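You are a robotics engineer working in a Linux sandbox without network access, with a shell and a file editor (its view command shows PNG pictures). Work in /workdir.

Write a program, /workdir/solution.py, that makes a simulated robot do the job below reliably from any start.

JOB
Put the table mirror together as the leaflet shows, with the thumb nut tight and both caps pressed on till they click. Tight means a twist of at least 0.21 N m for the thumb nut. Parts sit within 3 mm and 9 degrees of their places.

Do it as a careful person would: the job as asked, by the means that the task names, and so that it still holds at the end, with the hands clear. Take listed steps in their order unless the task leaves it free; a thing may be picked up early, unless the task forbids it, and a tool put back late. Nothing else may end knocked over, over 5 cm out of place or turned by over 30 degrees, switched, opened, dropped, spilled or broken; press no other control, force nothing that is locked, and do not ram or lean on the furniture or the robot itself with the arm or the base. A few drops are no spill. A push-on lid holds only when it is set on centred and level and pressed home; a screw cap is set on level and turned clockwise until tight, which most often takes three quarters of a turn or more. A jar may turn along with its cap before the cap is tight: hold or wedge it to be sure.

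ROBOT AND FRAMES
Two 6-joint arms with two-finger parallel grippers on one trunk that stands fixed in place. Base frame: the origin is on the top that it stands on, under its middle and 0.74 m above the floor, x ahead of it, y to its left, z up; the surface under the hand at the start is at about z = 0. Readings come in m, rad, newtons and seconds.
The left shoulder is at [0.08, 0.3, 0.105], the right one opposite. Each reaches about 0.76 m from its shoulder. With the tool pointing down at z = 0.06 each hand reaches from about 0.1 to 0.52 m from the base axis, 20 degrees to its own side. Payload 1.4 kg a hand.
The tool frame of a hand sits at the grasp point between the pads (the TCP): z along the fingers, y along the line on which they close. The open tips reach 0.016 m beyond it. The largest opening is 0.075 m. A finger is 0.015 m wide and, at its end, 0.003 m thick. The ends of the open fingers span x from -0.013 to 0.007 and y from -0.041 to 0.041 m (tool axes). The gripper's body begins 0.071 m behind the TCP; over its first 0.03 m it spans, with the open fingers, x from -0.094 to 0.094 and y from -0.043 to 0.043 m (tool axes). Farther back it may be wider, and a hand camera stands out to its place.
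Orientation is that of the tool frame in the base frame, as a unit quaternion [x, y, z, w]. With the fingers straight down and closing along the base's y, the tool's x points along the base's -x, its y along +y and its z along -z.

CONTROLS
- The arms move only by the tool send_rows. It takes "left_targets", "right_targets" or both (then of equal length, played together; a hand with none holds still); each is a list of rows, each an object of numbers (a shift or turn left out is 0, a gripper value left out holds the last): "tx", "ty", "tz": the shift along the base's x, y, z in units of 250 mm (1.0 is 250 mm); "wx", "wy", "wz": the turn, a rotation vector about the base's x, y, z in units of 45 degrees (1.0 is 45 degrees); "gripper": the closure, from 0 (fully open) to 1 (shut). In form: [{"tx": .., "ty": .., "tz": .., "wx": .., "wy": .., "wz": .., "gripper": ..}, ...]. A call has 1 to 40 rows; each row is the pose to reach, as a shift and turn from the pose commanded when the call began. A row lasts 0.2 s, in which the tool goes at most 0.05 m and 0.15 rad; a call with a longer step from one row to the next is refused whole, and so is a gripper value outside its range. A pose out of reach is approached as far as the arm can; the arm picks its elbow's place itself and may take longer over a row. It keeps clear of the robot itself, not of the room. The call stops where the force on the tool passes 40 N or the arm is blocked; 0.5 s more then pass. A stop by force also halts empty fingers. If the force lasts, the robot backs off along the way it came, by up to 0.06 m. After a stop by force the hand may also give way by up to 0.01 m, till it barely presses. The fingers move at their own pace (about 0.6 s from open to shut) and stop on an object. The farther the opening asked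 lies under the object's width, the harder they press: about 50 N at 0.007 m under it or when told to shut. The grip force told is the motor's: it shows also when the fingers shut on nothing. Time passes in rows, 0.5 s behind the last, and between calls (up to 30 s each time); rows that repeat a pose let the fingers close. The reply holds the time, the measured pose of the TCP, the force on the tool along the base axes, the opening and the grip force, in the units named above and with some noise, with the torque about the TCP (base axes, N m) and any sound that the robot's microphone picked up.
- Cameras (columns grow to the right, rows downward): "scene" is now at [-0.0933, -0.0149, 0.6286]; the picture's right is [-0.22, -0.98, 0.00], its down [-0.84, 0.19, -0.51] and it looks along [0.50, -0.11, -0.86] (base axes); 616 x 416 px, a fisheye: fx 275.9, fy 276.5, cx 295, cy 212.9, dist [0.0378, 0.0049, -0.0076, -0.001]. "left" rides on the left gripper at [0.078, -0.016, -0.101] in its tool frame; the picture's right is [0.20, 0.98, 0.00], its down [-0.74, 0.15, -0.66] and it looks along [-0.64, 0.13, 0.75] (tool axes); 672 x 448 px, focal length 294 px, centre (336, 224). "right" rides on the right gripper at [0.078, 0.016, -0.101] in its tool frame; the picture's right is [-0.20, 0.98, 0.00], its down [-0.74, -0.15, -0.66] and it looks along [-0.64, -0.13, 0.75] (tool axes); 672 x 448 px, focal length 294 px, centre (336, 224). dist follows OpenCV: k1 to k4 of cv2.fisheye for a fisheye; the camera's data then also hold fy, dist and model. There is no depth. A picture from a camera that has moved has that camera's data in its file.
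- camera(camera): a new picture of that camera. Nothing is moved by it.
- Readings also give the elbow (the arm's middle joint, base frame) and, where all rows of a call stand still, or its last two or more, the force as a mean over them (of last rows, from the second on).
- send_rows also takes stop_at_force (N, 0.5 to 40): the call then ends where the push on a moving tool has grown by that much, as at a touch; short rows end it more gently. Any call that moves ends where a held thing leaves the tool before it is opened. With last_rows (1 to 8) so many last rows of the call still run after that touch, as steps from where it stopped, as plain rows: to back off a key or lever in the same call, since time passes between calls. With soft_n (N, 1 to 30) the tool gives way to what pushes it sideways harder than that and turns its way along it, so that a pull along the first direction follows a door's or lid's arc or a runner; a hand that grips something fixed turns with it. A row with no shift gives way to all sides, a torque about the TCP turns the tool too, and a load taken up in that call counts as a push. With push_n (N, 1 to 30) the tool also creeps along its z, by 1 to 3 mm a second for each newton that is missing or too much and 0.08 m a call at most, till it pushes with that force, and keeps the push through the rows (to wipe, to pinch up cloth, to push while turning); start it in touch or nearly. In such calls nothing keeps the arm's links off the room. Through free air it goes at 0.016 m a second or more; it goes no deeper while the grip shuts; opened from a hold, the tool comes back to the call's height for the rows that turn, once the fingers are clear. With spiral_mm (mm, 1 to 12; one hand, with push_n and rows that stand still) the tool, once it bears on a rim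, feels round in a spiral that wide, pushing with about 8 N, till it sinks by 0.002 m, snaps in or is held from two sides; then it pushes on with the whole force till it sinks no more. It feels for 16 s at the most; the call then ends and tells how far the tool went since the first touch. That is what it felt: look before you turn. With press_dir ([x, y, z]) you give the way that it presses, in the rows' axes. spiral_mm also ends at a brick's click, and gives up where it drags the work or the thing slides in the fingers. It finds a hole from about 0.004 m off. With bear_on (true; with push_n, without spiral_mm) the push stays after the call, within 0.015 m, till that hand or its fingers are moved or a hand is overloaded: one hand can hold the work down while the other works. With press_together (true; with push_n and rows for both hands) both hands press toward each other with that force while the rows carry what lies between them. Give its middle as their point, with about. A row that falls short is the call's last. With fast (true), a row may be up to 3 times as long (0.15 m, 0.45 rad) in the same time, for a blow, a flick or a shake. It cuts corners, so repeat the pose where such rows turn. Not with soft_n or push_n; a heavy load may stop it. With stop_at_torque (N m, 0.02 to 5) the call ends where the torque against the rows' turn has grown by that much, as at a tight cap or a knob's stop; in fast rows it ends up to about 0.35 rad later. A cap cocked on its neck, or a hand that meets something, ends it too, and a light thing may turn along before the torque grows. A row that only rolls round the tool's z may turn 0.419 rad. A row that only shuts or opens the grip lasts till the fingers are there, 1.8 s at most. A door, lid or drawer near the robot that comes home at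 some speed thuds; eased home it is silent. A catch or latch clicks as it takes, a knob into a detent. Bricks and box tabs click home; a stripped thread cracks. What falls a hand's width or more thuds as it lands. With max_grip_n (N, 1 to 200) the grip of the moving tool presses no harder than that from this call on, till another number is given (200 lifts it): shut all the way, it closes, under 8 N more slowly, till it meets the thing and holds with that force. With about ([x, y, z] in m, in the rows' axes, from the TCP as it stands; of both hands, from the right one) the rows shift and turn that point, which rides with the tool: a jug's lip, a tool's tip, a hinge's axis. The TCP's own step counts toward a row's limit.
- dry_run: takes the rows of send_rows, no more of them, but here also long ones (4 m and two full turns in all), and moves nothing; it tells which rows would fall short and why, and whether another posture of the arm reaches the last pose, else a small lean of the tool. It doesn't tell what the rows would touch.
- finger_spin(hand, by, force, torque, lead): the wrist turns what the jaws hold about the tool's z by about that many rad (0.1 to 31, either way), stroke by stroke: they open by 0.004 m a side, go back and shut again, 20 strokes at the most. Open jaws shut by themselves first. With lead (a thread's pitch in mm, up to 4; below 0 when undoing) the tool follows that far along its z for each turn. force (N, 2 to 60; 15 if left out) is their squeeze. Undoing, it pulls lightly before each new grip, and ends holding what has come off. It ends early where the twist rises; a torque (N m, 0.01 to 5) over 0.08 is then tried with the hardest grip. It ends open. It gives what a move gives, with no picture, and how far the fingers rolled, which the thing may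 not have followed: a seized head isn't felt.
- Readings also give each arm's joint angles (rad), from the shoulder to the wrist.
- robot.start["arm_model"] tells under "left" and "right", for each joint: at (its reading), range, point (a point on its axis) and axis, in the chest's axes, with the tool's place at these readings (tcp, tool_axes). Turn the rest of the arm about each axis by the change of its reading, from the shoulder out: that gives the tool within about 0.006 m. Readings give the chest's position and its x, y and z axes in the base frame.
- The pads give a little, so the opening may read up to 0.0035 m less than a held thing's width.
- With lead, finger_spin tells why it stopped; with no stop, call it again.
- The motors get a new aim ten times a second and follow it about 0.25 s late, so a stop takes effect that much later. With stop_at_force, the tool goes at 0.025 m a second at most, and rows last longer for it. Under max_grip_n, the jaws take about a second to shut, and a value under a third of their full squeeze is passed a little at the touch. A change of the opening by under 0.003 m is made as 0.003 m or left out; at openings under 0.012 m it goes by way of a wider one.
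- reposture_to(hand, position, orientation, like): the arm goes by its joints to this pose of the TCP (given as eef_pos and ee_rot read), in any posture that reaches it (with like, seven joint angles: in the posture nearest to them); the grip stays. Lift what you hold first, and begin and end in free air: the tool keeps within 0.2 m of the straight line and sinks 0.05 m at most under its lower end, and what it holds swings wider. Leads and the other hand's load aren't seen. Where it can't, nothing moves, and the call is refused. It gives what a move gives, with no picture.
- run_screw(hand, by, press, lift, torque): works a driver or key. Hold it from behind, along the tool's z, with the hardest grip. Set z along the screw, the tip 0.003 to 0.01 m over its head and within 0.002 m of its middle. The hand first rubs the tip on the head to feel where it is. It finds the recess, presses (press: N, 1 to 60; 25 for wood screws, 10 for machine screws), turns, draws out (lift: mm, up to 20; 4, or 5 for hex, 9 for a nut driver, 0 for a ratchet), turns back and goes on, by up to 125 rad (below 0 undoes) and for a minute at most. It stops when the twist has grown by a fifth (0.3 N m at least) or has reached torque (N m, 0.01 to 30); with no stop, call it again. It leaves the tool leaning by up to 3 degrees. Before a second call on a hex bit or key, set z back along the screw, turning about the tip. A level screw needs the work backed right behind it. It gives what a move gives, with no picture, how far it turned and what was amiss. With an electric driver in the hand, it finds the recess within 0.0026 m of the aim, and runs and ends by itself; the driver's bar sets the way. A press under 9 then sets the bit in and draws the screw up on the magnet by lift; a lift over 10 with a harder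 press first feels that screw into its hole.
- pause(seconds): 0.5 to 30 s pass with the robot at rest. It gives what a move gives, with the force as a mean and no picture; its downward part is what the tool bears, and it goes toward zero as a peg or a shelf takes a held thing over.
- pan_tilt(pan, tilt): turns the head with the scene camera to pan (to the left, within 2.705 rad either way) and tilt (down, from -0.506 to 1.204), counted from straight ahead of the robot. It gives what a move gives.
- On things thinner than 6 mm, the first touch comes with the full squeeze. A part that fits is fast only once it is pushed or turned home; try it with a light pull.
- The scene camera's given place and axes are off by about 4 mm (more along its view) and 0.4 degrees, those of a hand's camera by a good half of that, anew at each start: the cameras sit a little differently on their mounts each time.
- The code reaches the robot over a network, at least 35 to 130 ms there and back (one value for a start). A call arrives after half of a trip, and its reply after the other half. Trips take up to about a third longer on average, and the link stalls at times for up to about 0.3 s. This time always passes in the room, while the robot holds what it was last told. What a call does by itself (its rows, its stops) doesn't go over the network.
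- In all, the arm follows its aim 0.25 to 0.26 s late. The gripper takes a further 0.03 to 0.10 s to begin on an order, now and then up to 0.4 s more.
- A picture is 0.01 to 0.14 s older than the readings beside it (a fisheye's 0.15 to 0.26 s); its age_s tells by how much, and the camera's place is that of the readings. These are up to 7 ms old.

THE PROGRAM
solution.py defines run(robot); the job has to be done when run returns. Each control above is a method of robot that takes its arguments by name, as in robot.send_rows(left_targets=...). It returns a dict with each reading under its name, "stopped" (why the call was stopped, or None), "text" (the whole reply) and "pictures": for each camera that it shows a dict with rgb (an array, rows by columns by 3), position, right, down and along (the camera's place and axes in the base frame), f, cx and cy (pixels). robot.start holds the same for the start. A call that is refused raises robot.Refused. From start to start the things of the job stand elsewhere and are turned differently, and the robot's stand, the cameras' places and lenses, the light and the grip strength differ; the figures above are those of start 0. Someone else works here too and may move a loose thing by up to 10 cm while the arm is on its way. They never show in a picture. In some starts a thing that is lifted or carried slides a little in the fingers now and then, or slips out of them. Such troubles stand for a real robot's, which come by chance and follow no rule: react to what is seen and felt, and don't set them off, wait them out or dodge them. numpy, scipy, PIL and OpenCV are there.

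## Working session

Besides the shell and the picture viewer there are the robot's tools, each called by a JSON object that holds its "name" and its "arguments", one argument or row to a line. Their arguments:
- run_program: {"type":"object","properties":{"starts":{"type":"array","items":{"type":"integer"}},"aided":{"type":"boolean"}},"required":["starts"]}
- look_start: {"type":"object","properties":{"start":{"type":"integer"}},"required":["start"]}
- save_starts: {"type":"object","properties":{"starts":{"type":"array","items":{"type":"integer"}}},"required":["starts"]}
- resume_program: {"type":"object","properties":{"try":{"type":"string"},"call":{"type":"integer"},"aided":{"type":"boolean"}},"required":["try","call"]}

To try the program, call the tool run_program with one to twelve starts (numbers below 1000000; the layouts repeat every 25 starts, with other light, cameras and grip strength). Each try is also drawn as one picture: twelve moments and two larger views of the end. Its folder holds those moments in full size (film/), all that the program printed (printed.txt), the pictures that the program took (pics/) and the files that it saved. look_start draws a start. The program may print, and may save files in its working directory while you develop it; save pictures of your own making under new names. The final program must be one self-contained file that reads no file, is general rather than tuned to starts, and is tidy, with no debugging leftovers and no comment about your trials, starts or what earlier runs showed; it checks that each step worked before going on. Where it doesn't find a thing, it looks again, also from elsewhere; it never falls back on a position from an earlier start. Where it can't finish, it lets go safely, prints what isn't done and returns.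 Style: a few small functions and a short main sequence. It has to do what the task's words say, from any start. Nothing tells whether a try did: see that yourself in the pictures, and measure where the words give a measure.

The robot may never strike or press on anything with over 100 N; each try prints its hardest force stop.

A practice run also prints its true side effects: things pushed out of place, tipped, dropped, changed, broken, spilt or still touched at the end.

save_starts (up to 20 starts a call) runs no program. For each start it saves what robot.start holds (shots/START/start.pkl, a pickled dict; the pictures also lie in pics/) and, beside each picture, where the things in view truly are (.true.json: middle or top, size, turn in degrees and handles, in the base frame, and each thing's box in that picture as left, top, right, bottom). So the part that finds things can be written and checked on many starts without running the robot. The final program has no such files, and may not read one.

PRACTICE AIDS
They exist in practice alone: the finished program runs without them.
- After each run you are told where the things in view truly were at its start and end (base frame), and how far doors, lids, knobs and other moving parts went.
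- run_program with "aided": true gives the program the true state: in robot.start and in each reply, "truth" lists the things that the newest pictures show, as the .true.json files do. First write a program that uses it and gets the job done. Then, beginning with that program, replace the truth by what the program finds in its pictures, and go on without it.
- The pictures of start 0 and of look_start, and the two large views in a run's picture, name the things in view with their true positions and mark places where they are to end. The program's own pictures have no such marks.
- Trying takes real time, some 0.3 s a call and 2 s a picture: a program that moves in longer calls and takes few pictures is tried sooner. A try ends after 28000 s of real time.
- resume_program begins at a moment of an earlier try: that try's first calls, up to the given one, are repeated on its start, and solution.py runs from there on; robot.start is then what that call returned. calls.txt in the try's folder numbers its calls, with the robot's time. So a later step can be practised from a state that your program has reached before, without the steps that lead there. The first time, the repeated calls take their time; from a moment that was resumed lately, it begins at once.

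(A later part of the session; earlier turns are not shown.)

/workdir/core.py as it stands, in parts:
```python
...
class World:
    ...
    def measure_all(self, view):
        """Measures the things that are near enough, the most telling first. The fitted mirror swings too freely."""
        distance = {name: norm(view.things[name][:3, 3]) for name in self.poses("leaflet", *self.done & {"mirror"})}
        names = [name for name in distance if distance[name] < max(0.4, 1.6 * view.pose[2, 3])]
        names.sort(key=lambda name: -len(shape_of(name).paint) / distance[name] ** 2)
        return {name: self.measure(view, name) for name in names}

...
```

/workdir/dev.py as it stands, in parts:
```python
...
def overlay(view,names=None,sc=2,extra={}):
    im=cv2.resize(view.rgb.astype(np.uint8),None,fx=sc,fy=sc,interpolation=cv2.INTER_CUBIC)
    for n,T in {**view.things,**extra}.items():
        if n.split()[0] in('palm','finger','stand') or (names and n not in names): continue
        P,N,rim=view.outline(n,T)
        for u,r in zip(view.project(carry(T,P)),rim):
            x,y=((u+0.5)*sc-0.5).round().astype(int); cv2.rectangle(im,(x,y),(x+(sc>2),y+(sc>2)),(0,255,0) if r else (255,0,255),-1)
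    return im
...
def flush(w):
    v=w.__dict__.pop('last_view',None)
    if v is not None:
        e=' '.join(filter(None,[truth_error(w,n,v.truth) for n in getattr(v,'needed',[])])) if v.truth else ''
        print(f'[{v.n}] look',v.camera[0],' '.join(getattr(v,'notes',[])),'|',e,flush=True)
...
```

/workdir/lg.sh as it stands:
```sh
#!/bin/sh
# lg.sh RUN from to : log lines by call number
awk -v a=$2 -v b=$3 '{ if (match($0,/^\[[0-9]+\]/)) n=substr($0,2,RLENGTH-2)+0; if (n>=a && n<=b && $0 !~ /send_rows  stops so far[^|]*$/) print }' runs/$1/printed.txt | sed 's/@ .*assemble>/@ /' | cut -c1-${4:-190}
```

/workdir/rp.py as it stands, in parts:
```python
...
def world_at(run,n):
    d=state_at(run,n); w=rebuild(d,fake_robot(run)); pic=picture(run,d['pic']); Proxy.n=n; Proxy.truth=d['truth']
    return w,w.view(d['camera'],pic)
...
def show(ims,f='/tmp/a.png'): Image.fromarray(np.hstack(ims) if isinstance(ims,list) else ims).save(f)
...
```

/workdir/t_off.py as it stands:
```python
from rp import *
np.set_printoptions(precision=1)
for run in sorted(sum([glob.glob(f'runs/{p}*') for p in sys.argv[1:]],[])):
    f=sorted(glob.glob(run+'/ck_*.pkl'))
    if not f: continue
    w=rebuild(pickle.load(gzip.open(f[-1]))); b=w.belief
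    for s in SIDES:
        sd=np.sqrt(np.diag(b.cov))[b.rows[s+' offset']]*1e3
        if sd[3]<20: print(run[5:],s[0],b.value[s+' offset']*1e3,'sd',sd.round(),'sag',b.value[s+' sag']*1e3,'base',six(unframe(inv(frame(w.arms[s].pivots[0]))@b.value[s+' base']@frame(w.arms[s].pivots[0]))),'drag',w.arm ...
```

View /tmp/a.png

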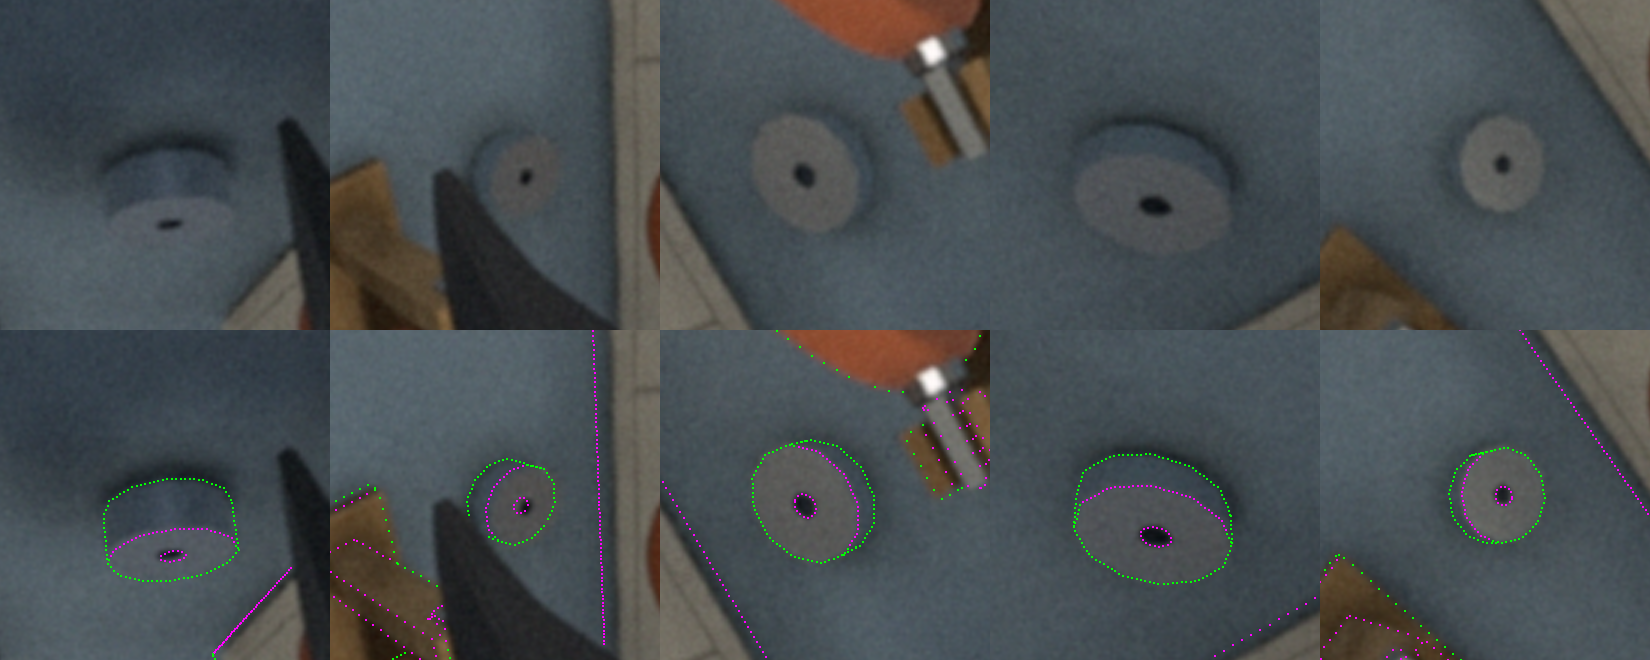

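```bash
cd /workdir && grep -n 'done\|setback\|heard' runs/027_start104/printed.txt | head -40 | cut -c1-120; ./lg.sh 027_start104 340 413
```

```text
34:done: foot
53:done: column
71:done: crossbar
112:done: nut
129:done: post 1
145:done: post 2
162:done: mirror
181:setback: the post 1 is not where it should be
202:setback: the cap 1 has slipped out of the fingers
242:setback: the left arm was stopped
255:setback: the left arm was stopped
264:setback: the cap 1 is not where it should be
279:setback: the left arm was stopped
281:not done: cap 1, cap 2
[340] lowered cap 1 [-0.3 2.3 -0.4 0.0 -0.9 0.0]
[343] look l hol 73/129 cap1 91/190 | 
[343] released cap 1 None [1.0 0.8 -0.0 0.0 0.0 -0.3]
[343] choice left 0 9.5
[345] look l hol 82/47 cap1 91/155 | 
[347] look l cap1 88/185 cro 72/129 !nut 59/105 p0.9 | 
[349] steered left [0.9 -0.8 0.6 0.3 0.3 -0.0] 3 calls
[349] at cap 1 pitch 15 roll 0 up -1.0
[352] look l hol 84/66 cap1 92/112 !cro 46/113 p0.9 !nut 59/71 p0.8 | 
[352] in hand cap 1 [-1.0 0.0 -0.3 -0.1 0.7 -0.0] w21.7
[352] halfway [140.0 200.0 0.0 0.0 0.0 30.0] [140.0 200.0 0.0 0.0 0.0 30.0]
[353] send_rows STOP stopped in row 32 (left hand): the held thing left the tool; the commanded pose is now the measured one
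[353] TROUBLE the cap 1 has slipped out of the fingers @ fit_part>fetch>set_down>bring>approach>travel>follow>send>command
setback: the cap 1 has slipped out of the fingers
[353] CHECKPOINT cap 1 993s
[356] guess s cap 1 1.04 [0.37 0.31] up-0
[356] look s foo 84/80 rac 85/162 !pos1 55/41 p0.6 !cro 38/106 p0.7 !pos2 26/61 p0.6 hol 70/86 cap1 71/36 | 
[357] look l hol 89/85 !cap1 56/98 p0.8 cap1 64/98 | 
[358] look r rac 94/156 | 
[358] choice left 14 19.7
[360] look l hol 79/85 !cap1 63/78 p0.8 !cap1 63/85 p0.8 cap1 72/80 | 
[362] look l hol 67/99 cap1 73/144 | 
[362] steered left [0.9 -0.1 -0.9 0.1 -0.1 0.1] 1 calls
[362] at cap 1 pitch -40 roll 0 up 0.8
[365] look l hol 86/72 cap1 75/88 | 
[365] in hand cap 1 [-0.9 -0.1 0.9 0.0 0.3 -0.1] w22.0
[365] halfway [184.1 247.2 14.5 104.3 60.2 -80.0] [184.5 247.8 11.4 90.7 52.4 -90.7]
[367] look l hol 95/48 cap1 82/87 | 
[369] look l cap1 80/87 | 
[369] steered cap 1 [-1.1 -1.0 -0.0 0.3 -0.1 -0.3] 3 calls
[373] lowered cap 1 [-1.2 2.9 -1.5 -0.9 -1.0 -0.2]
[376] look l hol 94/55 cap1 85/148 | 
[376] released cap 1 None [-0.0 2.3 -3.6 -0.9 0.0 -0.0]
[376] choice left 10 11.9
[378] look l hol 83/118 cap1 89/143 | 
[380] look l hol 78/79 cap1 87/94 | 
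[382] look l hol 77/79 cap1 85/86 | 
[382] steered left [0.6 0.1 1.0 -0.3 -0.1 -0.1] 3 calls
[382] at cap 1 pitch -70 roll 0 up -0.3
[385] look l hol 82/92 cap1 92/74 | 
[385] in hand cap 1 [-0.7 0.0 -1.0 -0.0 0.6 0.0] w22.0
[385] halfway [155.5 212.2 11.4 -46.7 80.9 46.7] [155.5 212.2 11.4 -46.7 80.9 46.7]
[388] look l foo 88/79 !cro 65/42 p1.0 cap1 91/74 cap2 90/81 | 
[390] look l foo 84/63 cap1 92/75 cap2 91/84 | 
[390] steered cap 1 [-0.8 0.1 0.0 0.0 0.1 -0.1] 3 calls
[394] lowered cap 1 [-0.2 0.5 1.5 0.4 -0.7 0.2]
[397] look l foo 86/83 cro 75/96 cap1 90/138 col 74/32 cap2 79/63 | 
[397] released cap 1 None [0.0 0.5 2.2 0.1 0.0 -0.0]
[397] choice left 6 11.1
[400] look l cap1 87/153 | 
[402] look l cap1 75/134 | 
[404] send_rows STOP stops so far: 1, the hardest at 44 N | stopped in row 3 (left hand): the force on the tool passed its limit at 44 N (the readings are from after the stop); the commanded
[404] TROUBLE the left arm was stopped @ fit_part>fetch>pick>reach_for>steer>glide>follow>send>command
setback: the left arm was stopped
[404] CHECKPOINT cap 1 1084s
[405] look s foo 96/61 rac 85/162 !pos1 54/38 p0.9 cro 68/107 !pos2 49/36 p0.8 hol 73/84 cap1 75/39 | 
[405] choice left 39 11.2
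[407] look l hol 93/22 cap1 80/142 | 
[409] look l !cap1 56/139 p0.4 cap1 64/136 | 
[413] send_rows STOP stops so far: 2, the hardest at 44 N | stopped in row 3 (left hand): the force on the tool passed its limit at 43 N (the readings are from after the stop); the commanded
[413] TROUBLE the left arm was stopped @ fit_part>fetch>pick>reach_for>steer>glide>follow>send>command
setback: the left arm was stopped
[413] CHECKPOINT cap 1 1092s
```

View /workdir/runs/027_start104/film.png

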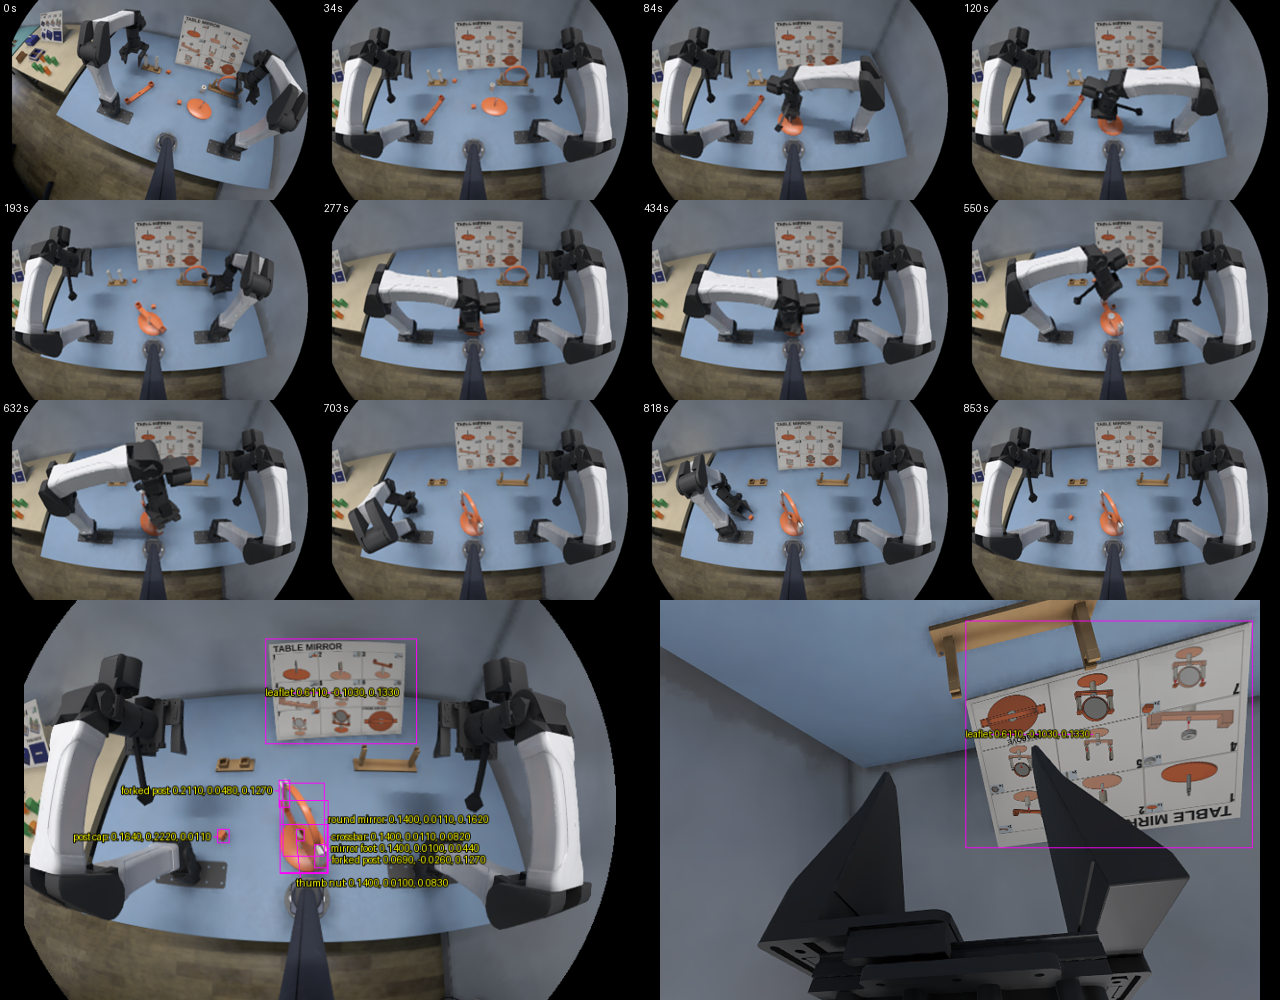

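```bash
cd /workdir && ./lg.sh 027_start104 300 340; ./lg.sh 027_start104 17 28
```

```text
[300] look l hol 88/111 cap1 90/145 | 
[302] look l hol 84/73 cap1 83/173 | 
[302] steered left [-0.1 0.5 -0.2 -0.2 -0.3 0.1] 1 calls
[302] at cap 1 pitch 30 roll 0 up -0.9
[305] look l hol 84/82 cap1 88/117 | 
[305] in hand cap 1 [0.0 0.0 0.2 -0.0 0.8 -0.2] w21.7
[308] look l pos1 93/158 cap1 87/118 | 
[311] look l !pos1 40/68 p0.7 cap1 75/45 pos1 69/72 | 
[312] steered cap 1 [-0.4 -0.0 -0.4 0.1 0.3 0.0] 5 calls
[315] lowered cap 1 [0.3 -2.7 9.8 0.4 -0.5 0.1]
[316] send_rows  the left tool went since the first touch: [-0.0012, -0.0023, -0.0005]
[317] look l pos1 85/81 !cap1 65/46 p0.7 cap1 70/46 | 
[319] look l pos1 89/80 cap1 75/49 | 
[326] look l !pos1 0/68 p0.0 !cap1 0/32 p1.0 !pos1 31/200 p0.0 !pos1 33/171 p0.0 | 
[326] TROUBLE the post 1 is not where it should be @ fit_part>insert>steer>look
setback: the post 1 is not where it should be
[326] CHECKPOINT cap 1 905s
[327] look s foo 85/63 rac 81/70 cro 75/107 | 
[331] look r foo 95/211 !pos1 39/91 p0.9 cro 90/137 pos2 87/51 col 87/71 nut 80/47 cap2 89/103 pos1 66/131 | 
[331] halfway [200.0 320.0 0.0 0.0 0.0 30.0] [200.0 320.0 0.0 0.0 0.0 30.0]
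[334] look l hol 81/121 cap1 87/127 !pos2 26/44 p0.6 | 
[336] look l hol 87/97 cap1 88/123 | 
[336] steered cap 1 [-0.9 -1.9 -0.3 -0.5 0.4 -0.1] 3 calls
[340] lowered cap 1 [-0.3 2.3 -0.4 0.0 -0.9 0.0]
[17] look r hant 88/188 | 
[17] CHECKPOINT foot 14s
[18] guess s leaflet 1.21 [ 0.62 -0.1 ] up1
[18] guess s foot 1.02 [ 0.24 -0.11] up1
[18] guess s rack 0.8 [ 0.4  -0.24] up1
[18] guess s holder 1.05 [0.4  0.22] up1
[18] guess s crossbar 1.23 [0.21 0.22] up1
[18] guess s column 1.35 [ 0.35 -0.1 ] up1
[18] guess s cap 1 1.01 [0.41 0.12] up1
[18] guess s cap 2 0.89 [0.24 0.  ] up1
[18] guess s nut 1.44 [ 0.34 -0.35] up1
[18] look s foo 80/99 rac 85/126 hol 82/74 cro 78/136 col 88/37 cap1 76/35 !cap2 68/42 p0.5 nut 95/25 | 
[19] look l hol 88/109 pos2 69/131 pos1 76/109 cap1 79/84 | 
[20] look r rac 81/131 mir 87/123 nut 99/36 | 
[22] look r foo 98/135 rac 87/23 col 87/149 cap2 93/126 | 
[24] look r cro 85/117 hol 88/72 pos1 85/112 pos2 84/108 cap1 88/107 | 
[26] look r rac 87/155 foo 87/132 mir 84/100 col 83/34 nut 84/97 | 
[26] site [140.0 20.0 0.0 -0.0 -0.0 -135.0]
[26] choice right 18 1.3
[28] look r foo 96/148 rac 90/93 !mir 59/88 p0.9 col 74/97 cap2 92/144 nut 84/97 | 
```

```bash
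cd /workdir && grep -n 'done\|setback\|heard' runs/027_start106/printed.txt | head -40 | cut -c1-120; ./lg.sh 027_start106 17 95
```

```text
37:done: foot
43:setback: the column is not where it should be
50:setback: the column is not where it should be
58:setback: the column is not where it should be
101:setback: not found: column
148:setback: not found: column
149:not done: column, crossbar, nut, post 1, post 2, mirror, cap 1, cap 2
[17] look r hant 91/186 | 
[17] CHECKPOINT foot 14s
[18] guess s leaflet 1.14 [0.62 0.04] up1
[18] guess s foot 1.13 [ 0.36 -0.22] up1
[18] guess s rack 0.8 [ 0.59 -0.25] up1
[18] guess s holder 1.04 [0.27 0.08] up1
[18] guess s crossbar 1.2 [ 0.37 -0.01] up1
[18] guess s column 1.23 [0.13 0.07] up1
[18] guess s cap 1 0.82 [ 0.5  -0.14] up1
[18] guess s cap 2 0.61 [-0.06  0.38] up1
[18] guess s nut 1.33 [ 0.16 -0.12] up1
[18] look s foo 79/82 rac 71/116 hol 80/81 cro 83/119 col 78/38 !cap1 36/27 p0.6 nut 80/33 | 
[19] guess l cap 2 0.52 [ 0.42 -0.01] up1
[19] look l  | 
[20] guess r cap 2 1.01 [ 0.58 -0.47] up1
[20] look r foo 98/83 cap2 75/41 | 
[22] look r foo 99/134 rac 90/103 mir 98/52 cro 84/117 pos1 71/41 cap1 80/95 nut 74/81 | 
[24] look r hol 85/132 pos2 70/226 col 85/135 nut 73/86 | 
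[26] look r cap2 80/95 | 
[29] look r foo 87/49 cro 69/112 hol 90/137 pos1 85/149 pos2 87/81 !nut 60/57 p0.5 | 
[31] look r !nut 60/84 p0.5 !nut 64/85 p0.5 nut 66/85 | 
[31] site [140.0 -20.0 0.0 -0.0 -0.0 -120.0]
[31] choice right 0 1.3
[33] look r foo 99/160 rac 91/76 mir 95/55 | 
[35] look r foo 98/152 rac 98/69 cap1 94/21 | 
[36] steered right [0.2 1.2 -0.9 -0.2 0.0 0.2] 2 calls
[36] at foot pitch 0 roll 0 up -1.0
[39] look r foo 97/148 rac 97/53 | 
[39] in hand foot [0.3 -0.1 1.0 0.0 -0.2 0.0] w9.3
[41] look r foo 99/147 hol 87/51 cro 85/105 col 88/113 nut 81/86 | 
[44] look r foo 97/147 cro 87/134 col 83/150 nut 89/152 | 
[45] steered foot [0.2 0.4 -0.6 -0.0 -0.1 0.1] 5 calls
[49] lowered foot [-1.3 -0.8 1.4 0.3 0.1 -0.4]
[52] look r foo 98/158 hol 86/103 pos2 65/157 cro 84/113 col 84/119 nut 90/99 | 
[52] released foot None [0.7 0.6 -0.0 0.0 0.0 -0.6]
done: foot
[52] CHECKPOINT column 133s
[53] look s foo 76/91 !rac 45/86 p0.5 !hol 61/37 p0.6 !pos2 50/29 p0.9 mir 79/78 col 87/38 | 
[53] choice left 1 1.4
[57] look l !foo 60/208 p0.3 !pos2 19/113 p0.1 !hol 30/64 p0.0 pos1 70/92 !col 14/155 p0.2 !cro 4/88 p0.0 !col 22/152 p0.2 !col 37/131 p0.2 | 
[57] TROUBLE the column is not where it should be @ fit_part>fetch>pick>reach_for>look
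setback: the column is not where it should be
[57] CHECKPOINT column 143s
[58] look s foo 80/95 rac 65/114 !cro 56/103 p0.5 mir 78/78 nut 73/31 cap1 80/28 | 
[61] look r foo 99/83 hol 87/99 pos1 73/164 pos2 75/70 cro 91/113 col 93/114 | 
[61] choice left 1 1.3
[64] look l !foo 16/127 p0.6 !hol 29/118 p0.4 !col 7/157 p0.1 !nut 28/82 p0.0 !col 19/163 p0.1 !col 60/148 p0.1 | 
[64] TROUBLE the column is not where it should be @ fit_part>fetch>pick>reach_for>look
setback: the column is not where it should be
[64] CHECKPOINT column 165s
[65] look s foo 83/99 !rac 63/115 p0.7 !cro 61/109 p0.6 mir 80/78 nut 77/31 cap1 77/28 | 
[68] look r foo 99/148 hol 88/104 !pos1 55/137 p0.9 cro 66/95 pos2 78/106 col 75/120 | 
[68] choice left 1 1.3
[71] look l !foo 13/127 p0.6 !hol 29/103 p0.3 !pos2 3/27 p0.0 !col 7/165 p0.1 !nut 9/74 p0.0 !col 7/158 p0.1 col 67/138 | 
[73] look l !foo 19/229 p0.7 !pos2 4/115 p0.5 !hol 17/85 p0.6 !col 17/206 p0.5 !cro 44/99 p0.0 !col 15/204 p0.5 !col 26/104 p0.5 | 
[73] TROUBLE the column is not where it should be @ fit_part>fetch>pick>reach_for>steer>look
setback: the column is not where it should be
[73] CHECKPOINT column 186s
[74] look s foo 77/67 rac 66/115 !cro 59/105 p0.6 mir 80/78 nut 78/31 cap1 74/28 | 
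[77] guess r column 0.49 [0.16 0.03] up1
[77] look r foo 85/140 hol 82/131 !cro 55/105 p0.7 pos1 77/69 !col 14/62 p0.4 nut 94/94 !col 13/62 p0.4 !col 26/53 p0.4 | 
[80] guess l column 0.69 [0.09 0.42] up1
[80] look l  | 
[81] guess s column 0.52 [0.43 0.36] up1
[81] look s foo 82/110 rac 65/115 hol 80/78 !pos2 57/39 p0.9 !pos1 63/36 p1.0 cro 83/121 mir 80/78 nut 76/31 cap1 74/28 | 
[84] guess r column 0.6 [ 0.07 -0.61] up1
[84] look r  | 
[85] guess s column 0.71 [0.32 0.48] up1
[85] look s foo 82/110 rac 68/116 hol 82/78 !pos2 58/39 p0.9 !pos1 66/36 p1.0 cro 83/121 mir 81/78 nut 78/31 !cap1 59/27 p0.6 | 
[88] guess l column 0.44 [0.08 0.4 ] up1
[88] look l  | 
[89] guess s column 0.53 [0.15 0.06] up1
[89] look s foo 83/110 !rac 62/116 p0.7 hol 81/77 !pos2 65/39 p0.9 !pos1 69/37 p1.0 cro 80/121 mir 81/78 nut 75/31 cap1 73/27 | 
[92] guess r column 0.41 [ 0.13 -0.5 ] up1
[92] look r  | 
[93] guess s column 0.72 [0.31 0.47] up1
[93] look s foo 84/110 rac 65/116 hol 84/77 !pos2 65/40 p0.9 !pos1 64/37 p1.0 cro 81/120 mir 81/78 nut 78/31 !cap1 70/27 p0.6 | 
```

```bash
cd /workdir && cat > t_f.py <<'E'
"""t_f.py RUN n n : full overlays before (top) and after measuring"""
from rp import *
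run=sys.argv[1]; ims=[]
for n in map(int,sys.argv[2:]):
    w,v=world_at(run,n); a=overlay(v,sc=1); w.measure_all(v); flush(w); ims.append(np.vstack([a,overlay(v,sc=1)]))
h=max(i.shape[0] for i in ims); show([np.pad(i,((0,h-i.shape[0]),(0,0),(0,0))) for i in ims])
E
python t_f.py 027_start106 19 57; python t_off.py 027
```

```text
[19] look l  | 
[57] look l !foo 60/208 p0.3 !pos2 19/113 p0.1 !hol 30/64 p0.0 pos1 70/92 !col 14/155 p0.2 !cro 4/88 p0.0 | 
027_start104 l [ -8.3   1.5  -1.3  71.5 -10.9   9.6] sd [10.  2.  2.  2.  1.  2.] sag [ 0.   0.7  2.1  7.1 13.4  1. ] base [15.7 -0.0 -3.8 0.2 -0.8 0.3] drag [1.  0.9 1.3 1.3 1.6 0.9]
027_start104 r [  0.4  18.6 -10.4  -1.2 -39.3 -49.1] sd [10.  2.  4.  2.  1.  3.] sag [ 0.   0.7  1.9  6.6 13.   1. ] base [4.3 -2.7 -0.2 -0.1 -1.4 0.0] drag [1.  0.8 0.8 0.8 1.2 1. ]
027_start106 l [-6.4 -5.9 -4.7 75.1 92.8 -3.9] sd [12. 11. 12. 12.  8. 11.] sag [0.  0.9 2.5 6.8 8.9 1. ] base [-5.1 -2.6 -4.4 -2.1 0.4 0.2] drag [1.6 0.6 0.8 0.9 1.2 1.3]
027_start106 r [ -7.6   6.  -12.9 -11.2 -13.8  43.5] sd [10.  3.  5.  3.  1.  3.] sag [ 0.   0.7  3.   6.4 10.8  1. ] base [1.8 -0.7 -0.5 -0.1 -1.0 -0.3] drag [1.1 0.4 1.  0.9 1.2 0.9]
027_start107 l [  1.3  10.5  -3.9 -13.    0.7  -3.4] sd [10.  3.  5.  4.  1.  3.] sag [0.  0.8 2.1 3.  9.  1. ] base [-2.7 0.1 0.3 -0.1 -1.2 -0.1] drag [1.2 0.6 0.9 0.9 0.9 1. ]
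027_start107 r [ -2.6   3.2 -14.8  31.3 -14.5 -29.5] sd [10.  1.  3.  2.  0.  2.] sag [ 0.   0.8  2.3  5.4 13.3  1.1] base [4.5 -1.0 -2.8 -0.1 -0.6 -0.1] drag [0.9 0.8 1.1 0.9 1.1 1.2]
027_start108 l [ -7.3   8.5 -30.8  42.1 -30.6 -30.1] sd [10.  3.  6.  3.  2.  4.] sag [ 0.   1.2  3.1  7.1 10.7  1. ] base [12.8 0.0 -5.3 -0.1 -0.9 0.3] drag [0.7 0.6 0.9 1.  1.2 1. ]
027_start108 r [  8.6  11.6  -9.8 -34.7  22.2 -80.8] sd [10.  1.  3.  2.  0.  2.] sag [ 0.   0.6  2.1  7.2 14.8  1. ] base [1.2 -0.3 -0.6 -0.0 -1.4 0.3] drag [0.6 0.8 1.1 1.1 1.3 1.3]
027_start109 l [  8.4   9.8  -3.5  60.5 -14.8 -10. ] sd [10.  3.  5.  3.  1.  3.] sag [ 0.   0.8  2.1  5.9 11.1  1. ] base [5.7 -0.9 -1.7 -0.1 -0.9 -0.3] drag [0.8 1.  1.  0.9 1.1 1.1]
027_start109 r [ -4.7  10.3  -1.7  82.3   8.3 -32.7] sd [10.  1.  4.  2.  1.  2.] sag [ 0.   0.5  2.8  5.3 15.2  1. ] base [7.0 -2.0 -4.1 -0.5 -1.3 -0.2] drag [0.8 0.5 1.  1.1 1.  0.7]
027_start126 l [  1.2   1.6   7.6  -6.2  -3.4 -22.2] sd [14. 14. 16. 17. 14. 16.] sag [0.  0.8 2.6 6.  9.  1. ] base [0.0 0.4 -1.1 -0.1 0.2 -0.0] drag [1.  0.4 0.8 1.2 0.8 1. ]
027_start126 r [  4.5   6.1 -13.8   0.7  19.9 -23.6] sd [10.  2.  4.  2.  1.  2.] sag [ 0.   0.6  2.1  9.8 15.3  1. ] base [5.2 3.7 -2.1 0.0 -0.8 0.2] drag [1.4 0.8 1.3 1.6 1.4 1. ]
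027_start128 r [  3.2   1.9  -6.9 -75.4  18.6  29.5] sd [10.  2.  4.  2.  1.  3.] sag [ 0.   0.6  1.6  9.5 11.5  1. ] base [-6.7 0.4 0.8 0.0 -0.8 0.1] drag [0.7 0.8 0.9 0.9 1.  0.8]
027_start137 r [ -6.6  13.9 -10.8  38.2  22.5 -48.9] sd [10.  2.  3.  2.  1.  2.] sag [ 0.   0.8  2.   7.8 15.   1. ] base [1.4 1.2 -2.6 0.0 -1.4 -0.2] drag [1.1 0.8 0.9 0.9 0.7 0.8]
```

View /tmp/a.png

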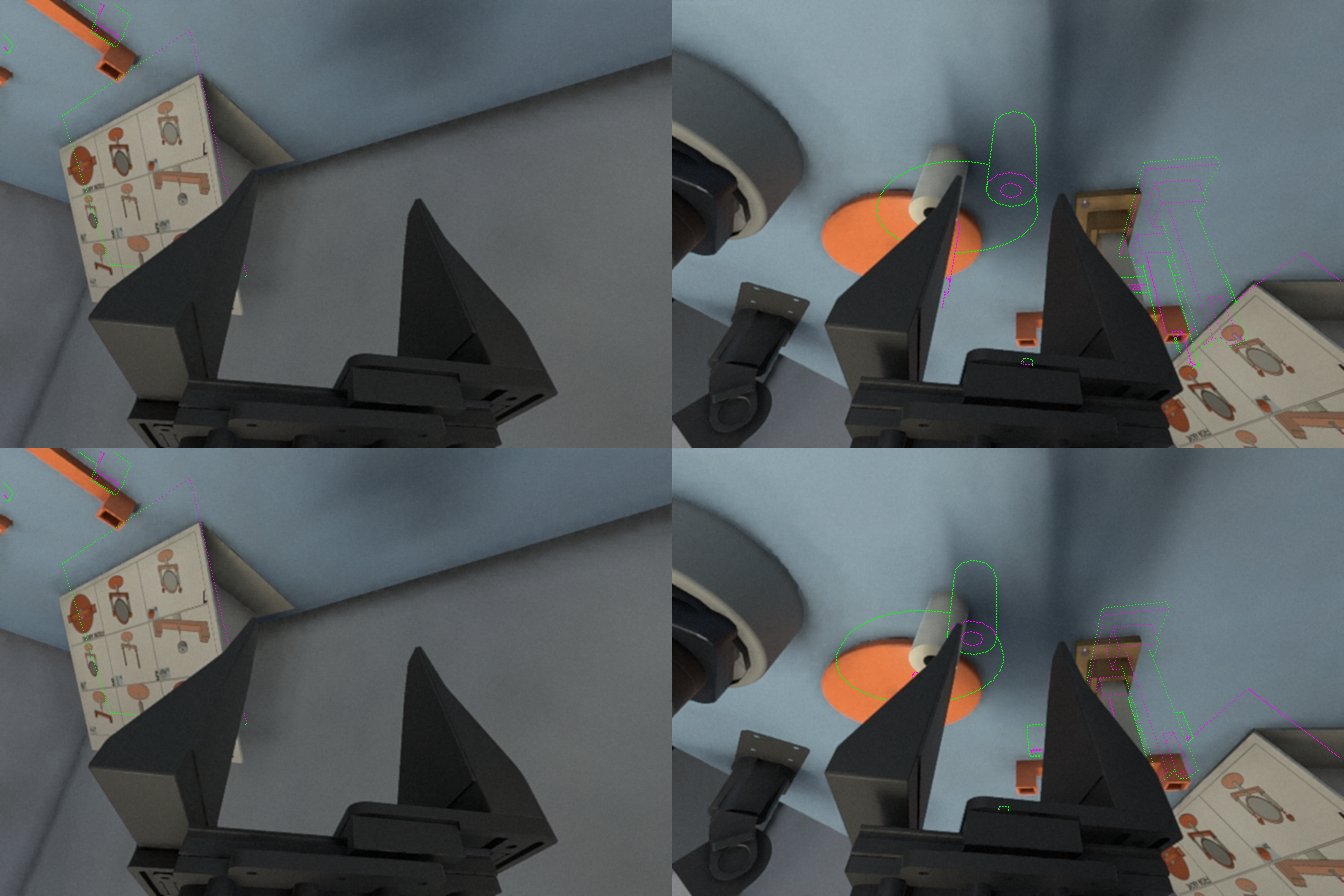

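```bash
cd /workdir; ls; wc -l src/*
```

```text
ba0.pkl
ba0.py
build.py
cal0.pkl
cal0.py
cal1.py
core.py
dev.py
dump.py
ed.py
exp.py
exp1.py
exp2.py
exp3.py
exp4.py
exp5.py
exp6.py
kin.py
layouts.json
layouts.py
lg.sh
lib0.py
masks.pkl
mock.py
movs.py
old
ov.py
ovs.py
pics
rp.py
runs
sheet.py
shots
solution.py
src
src_v1
src_v2
start0
t_c.py
t_det.py
t_f.py
t_far.py
t_far2.py
t_fit.py
t_kp.py
t_nut.py
t_off.py
t_palm.py
t_park.py
t_route.py
t_site.py
t_tight.py
t_tour.py
t_x.py
vis0.py
x_search.py
   89 src/a_frames.py
  214 src/b_shapes.py
   80 src/c_arm.py
   87 src/d_belief.py
  216 src/e_vision.py
   74 src/f_hand.py
  262 src/g_world.py
  271 src/h_plan.py
  227 src/i_search.py
  353 src/j_skills.py
   62 src/k_main.py
 1935 total
```

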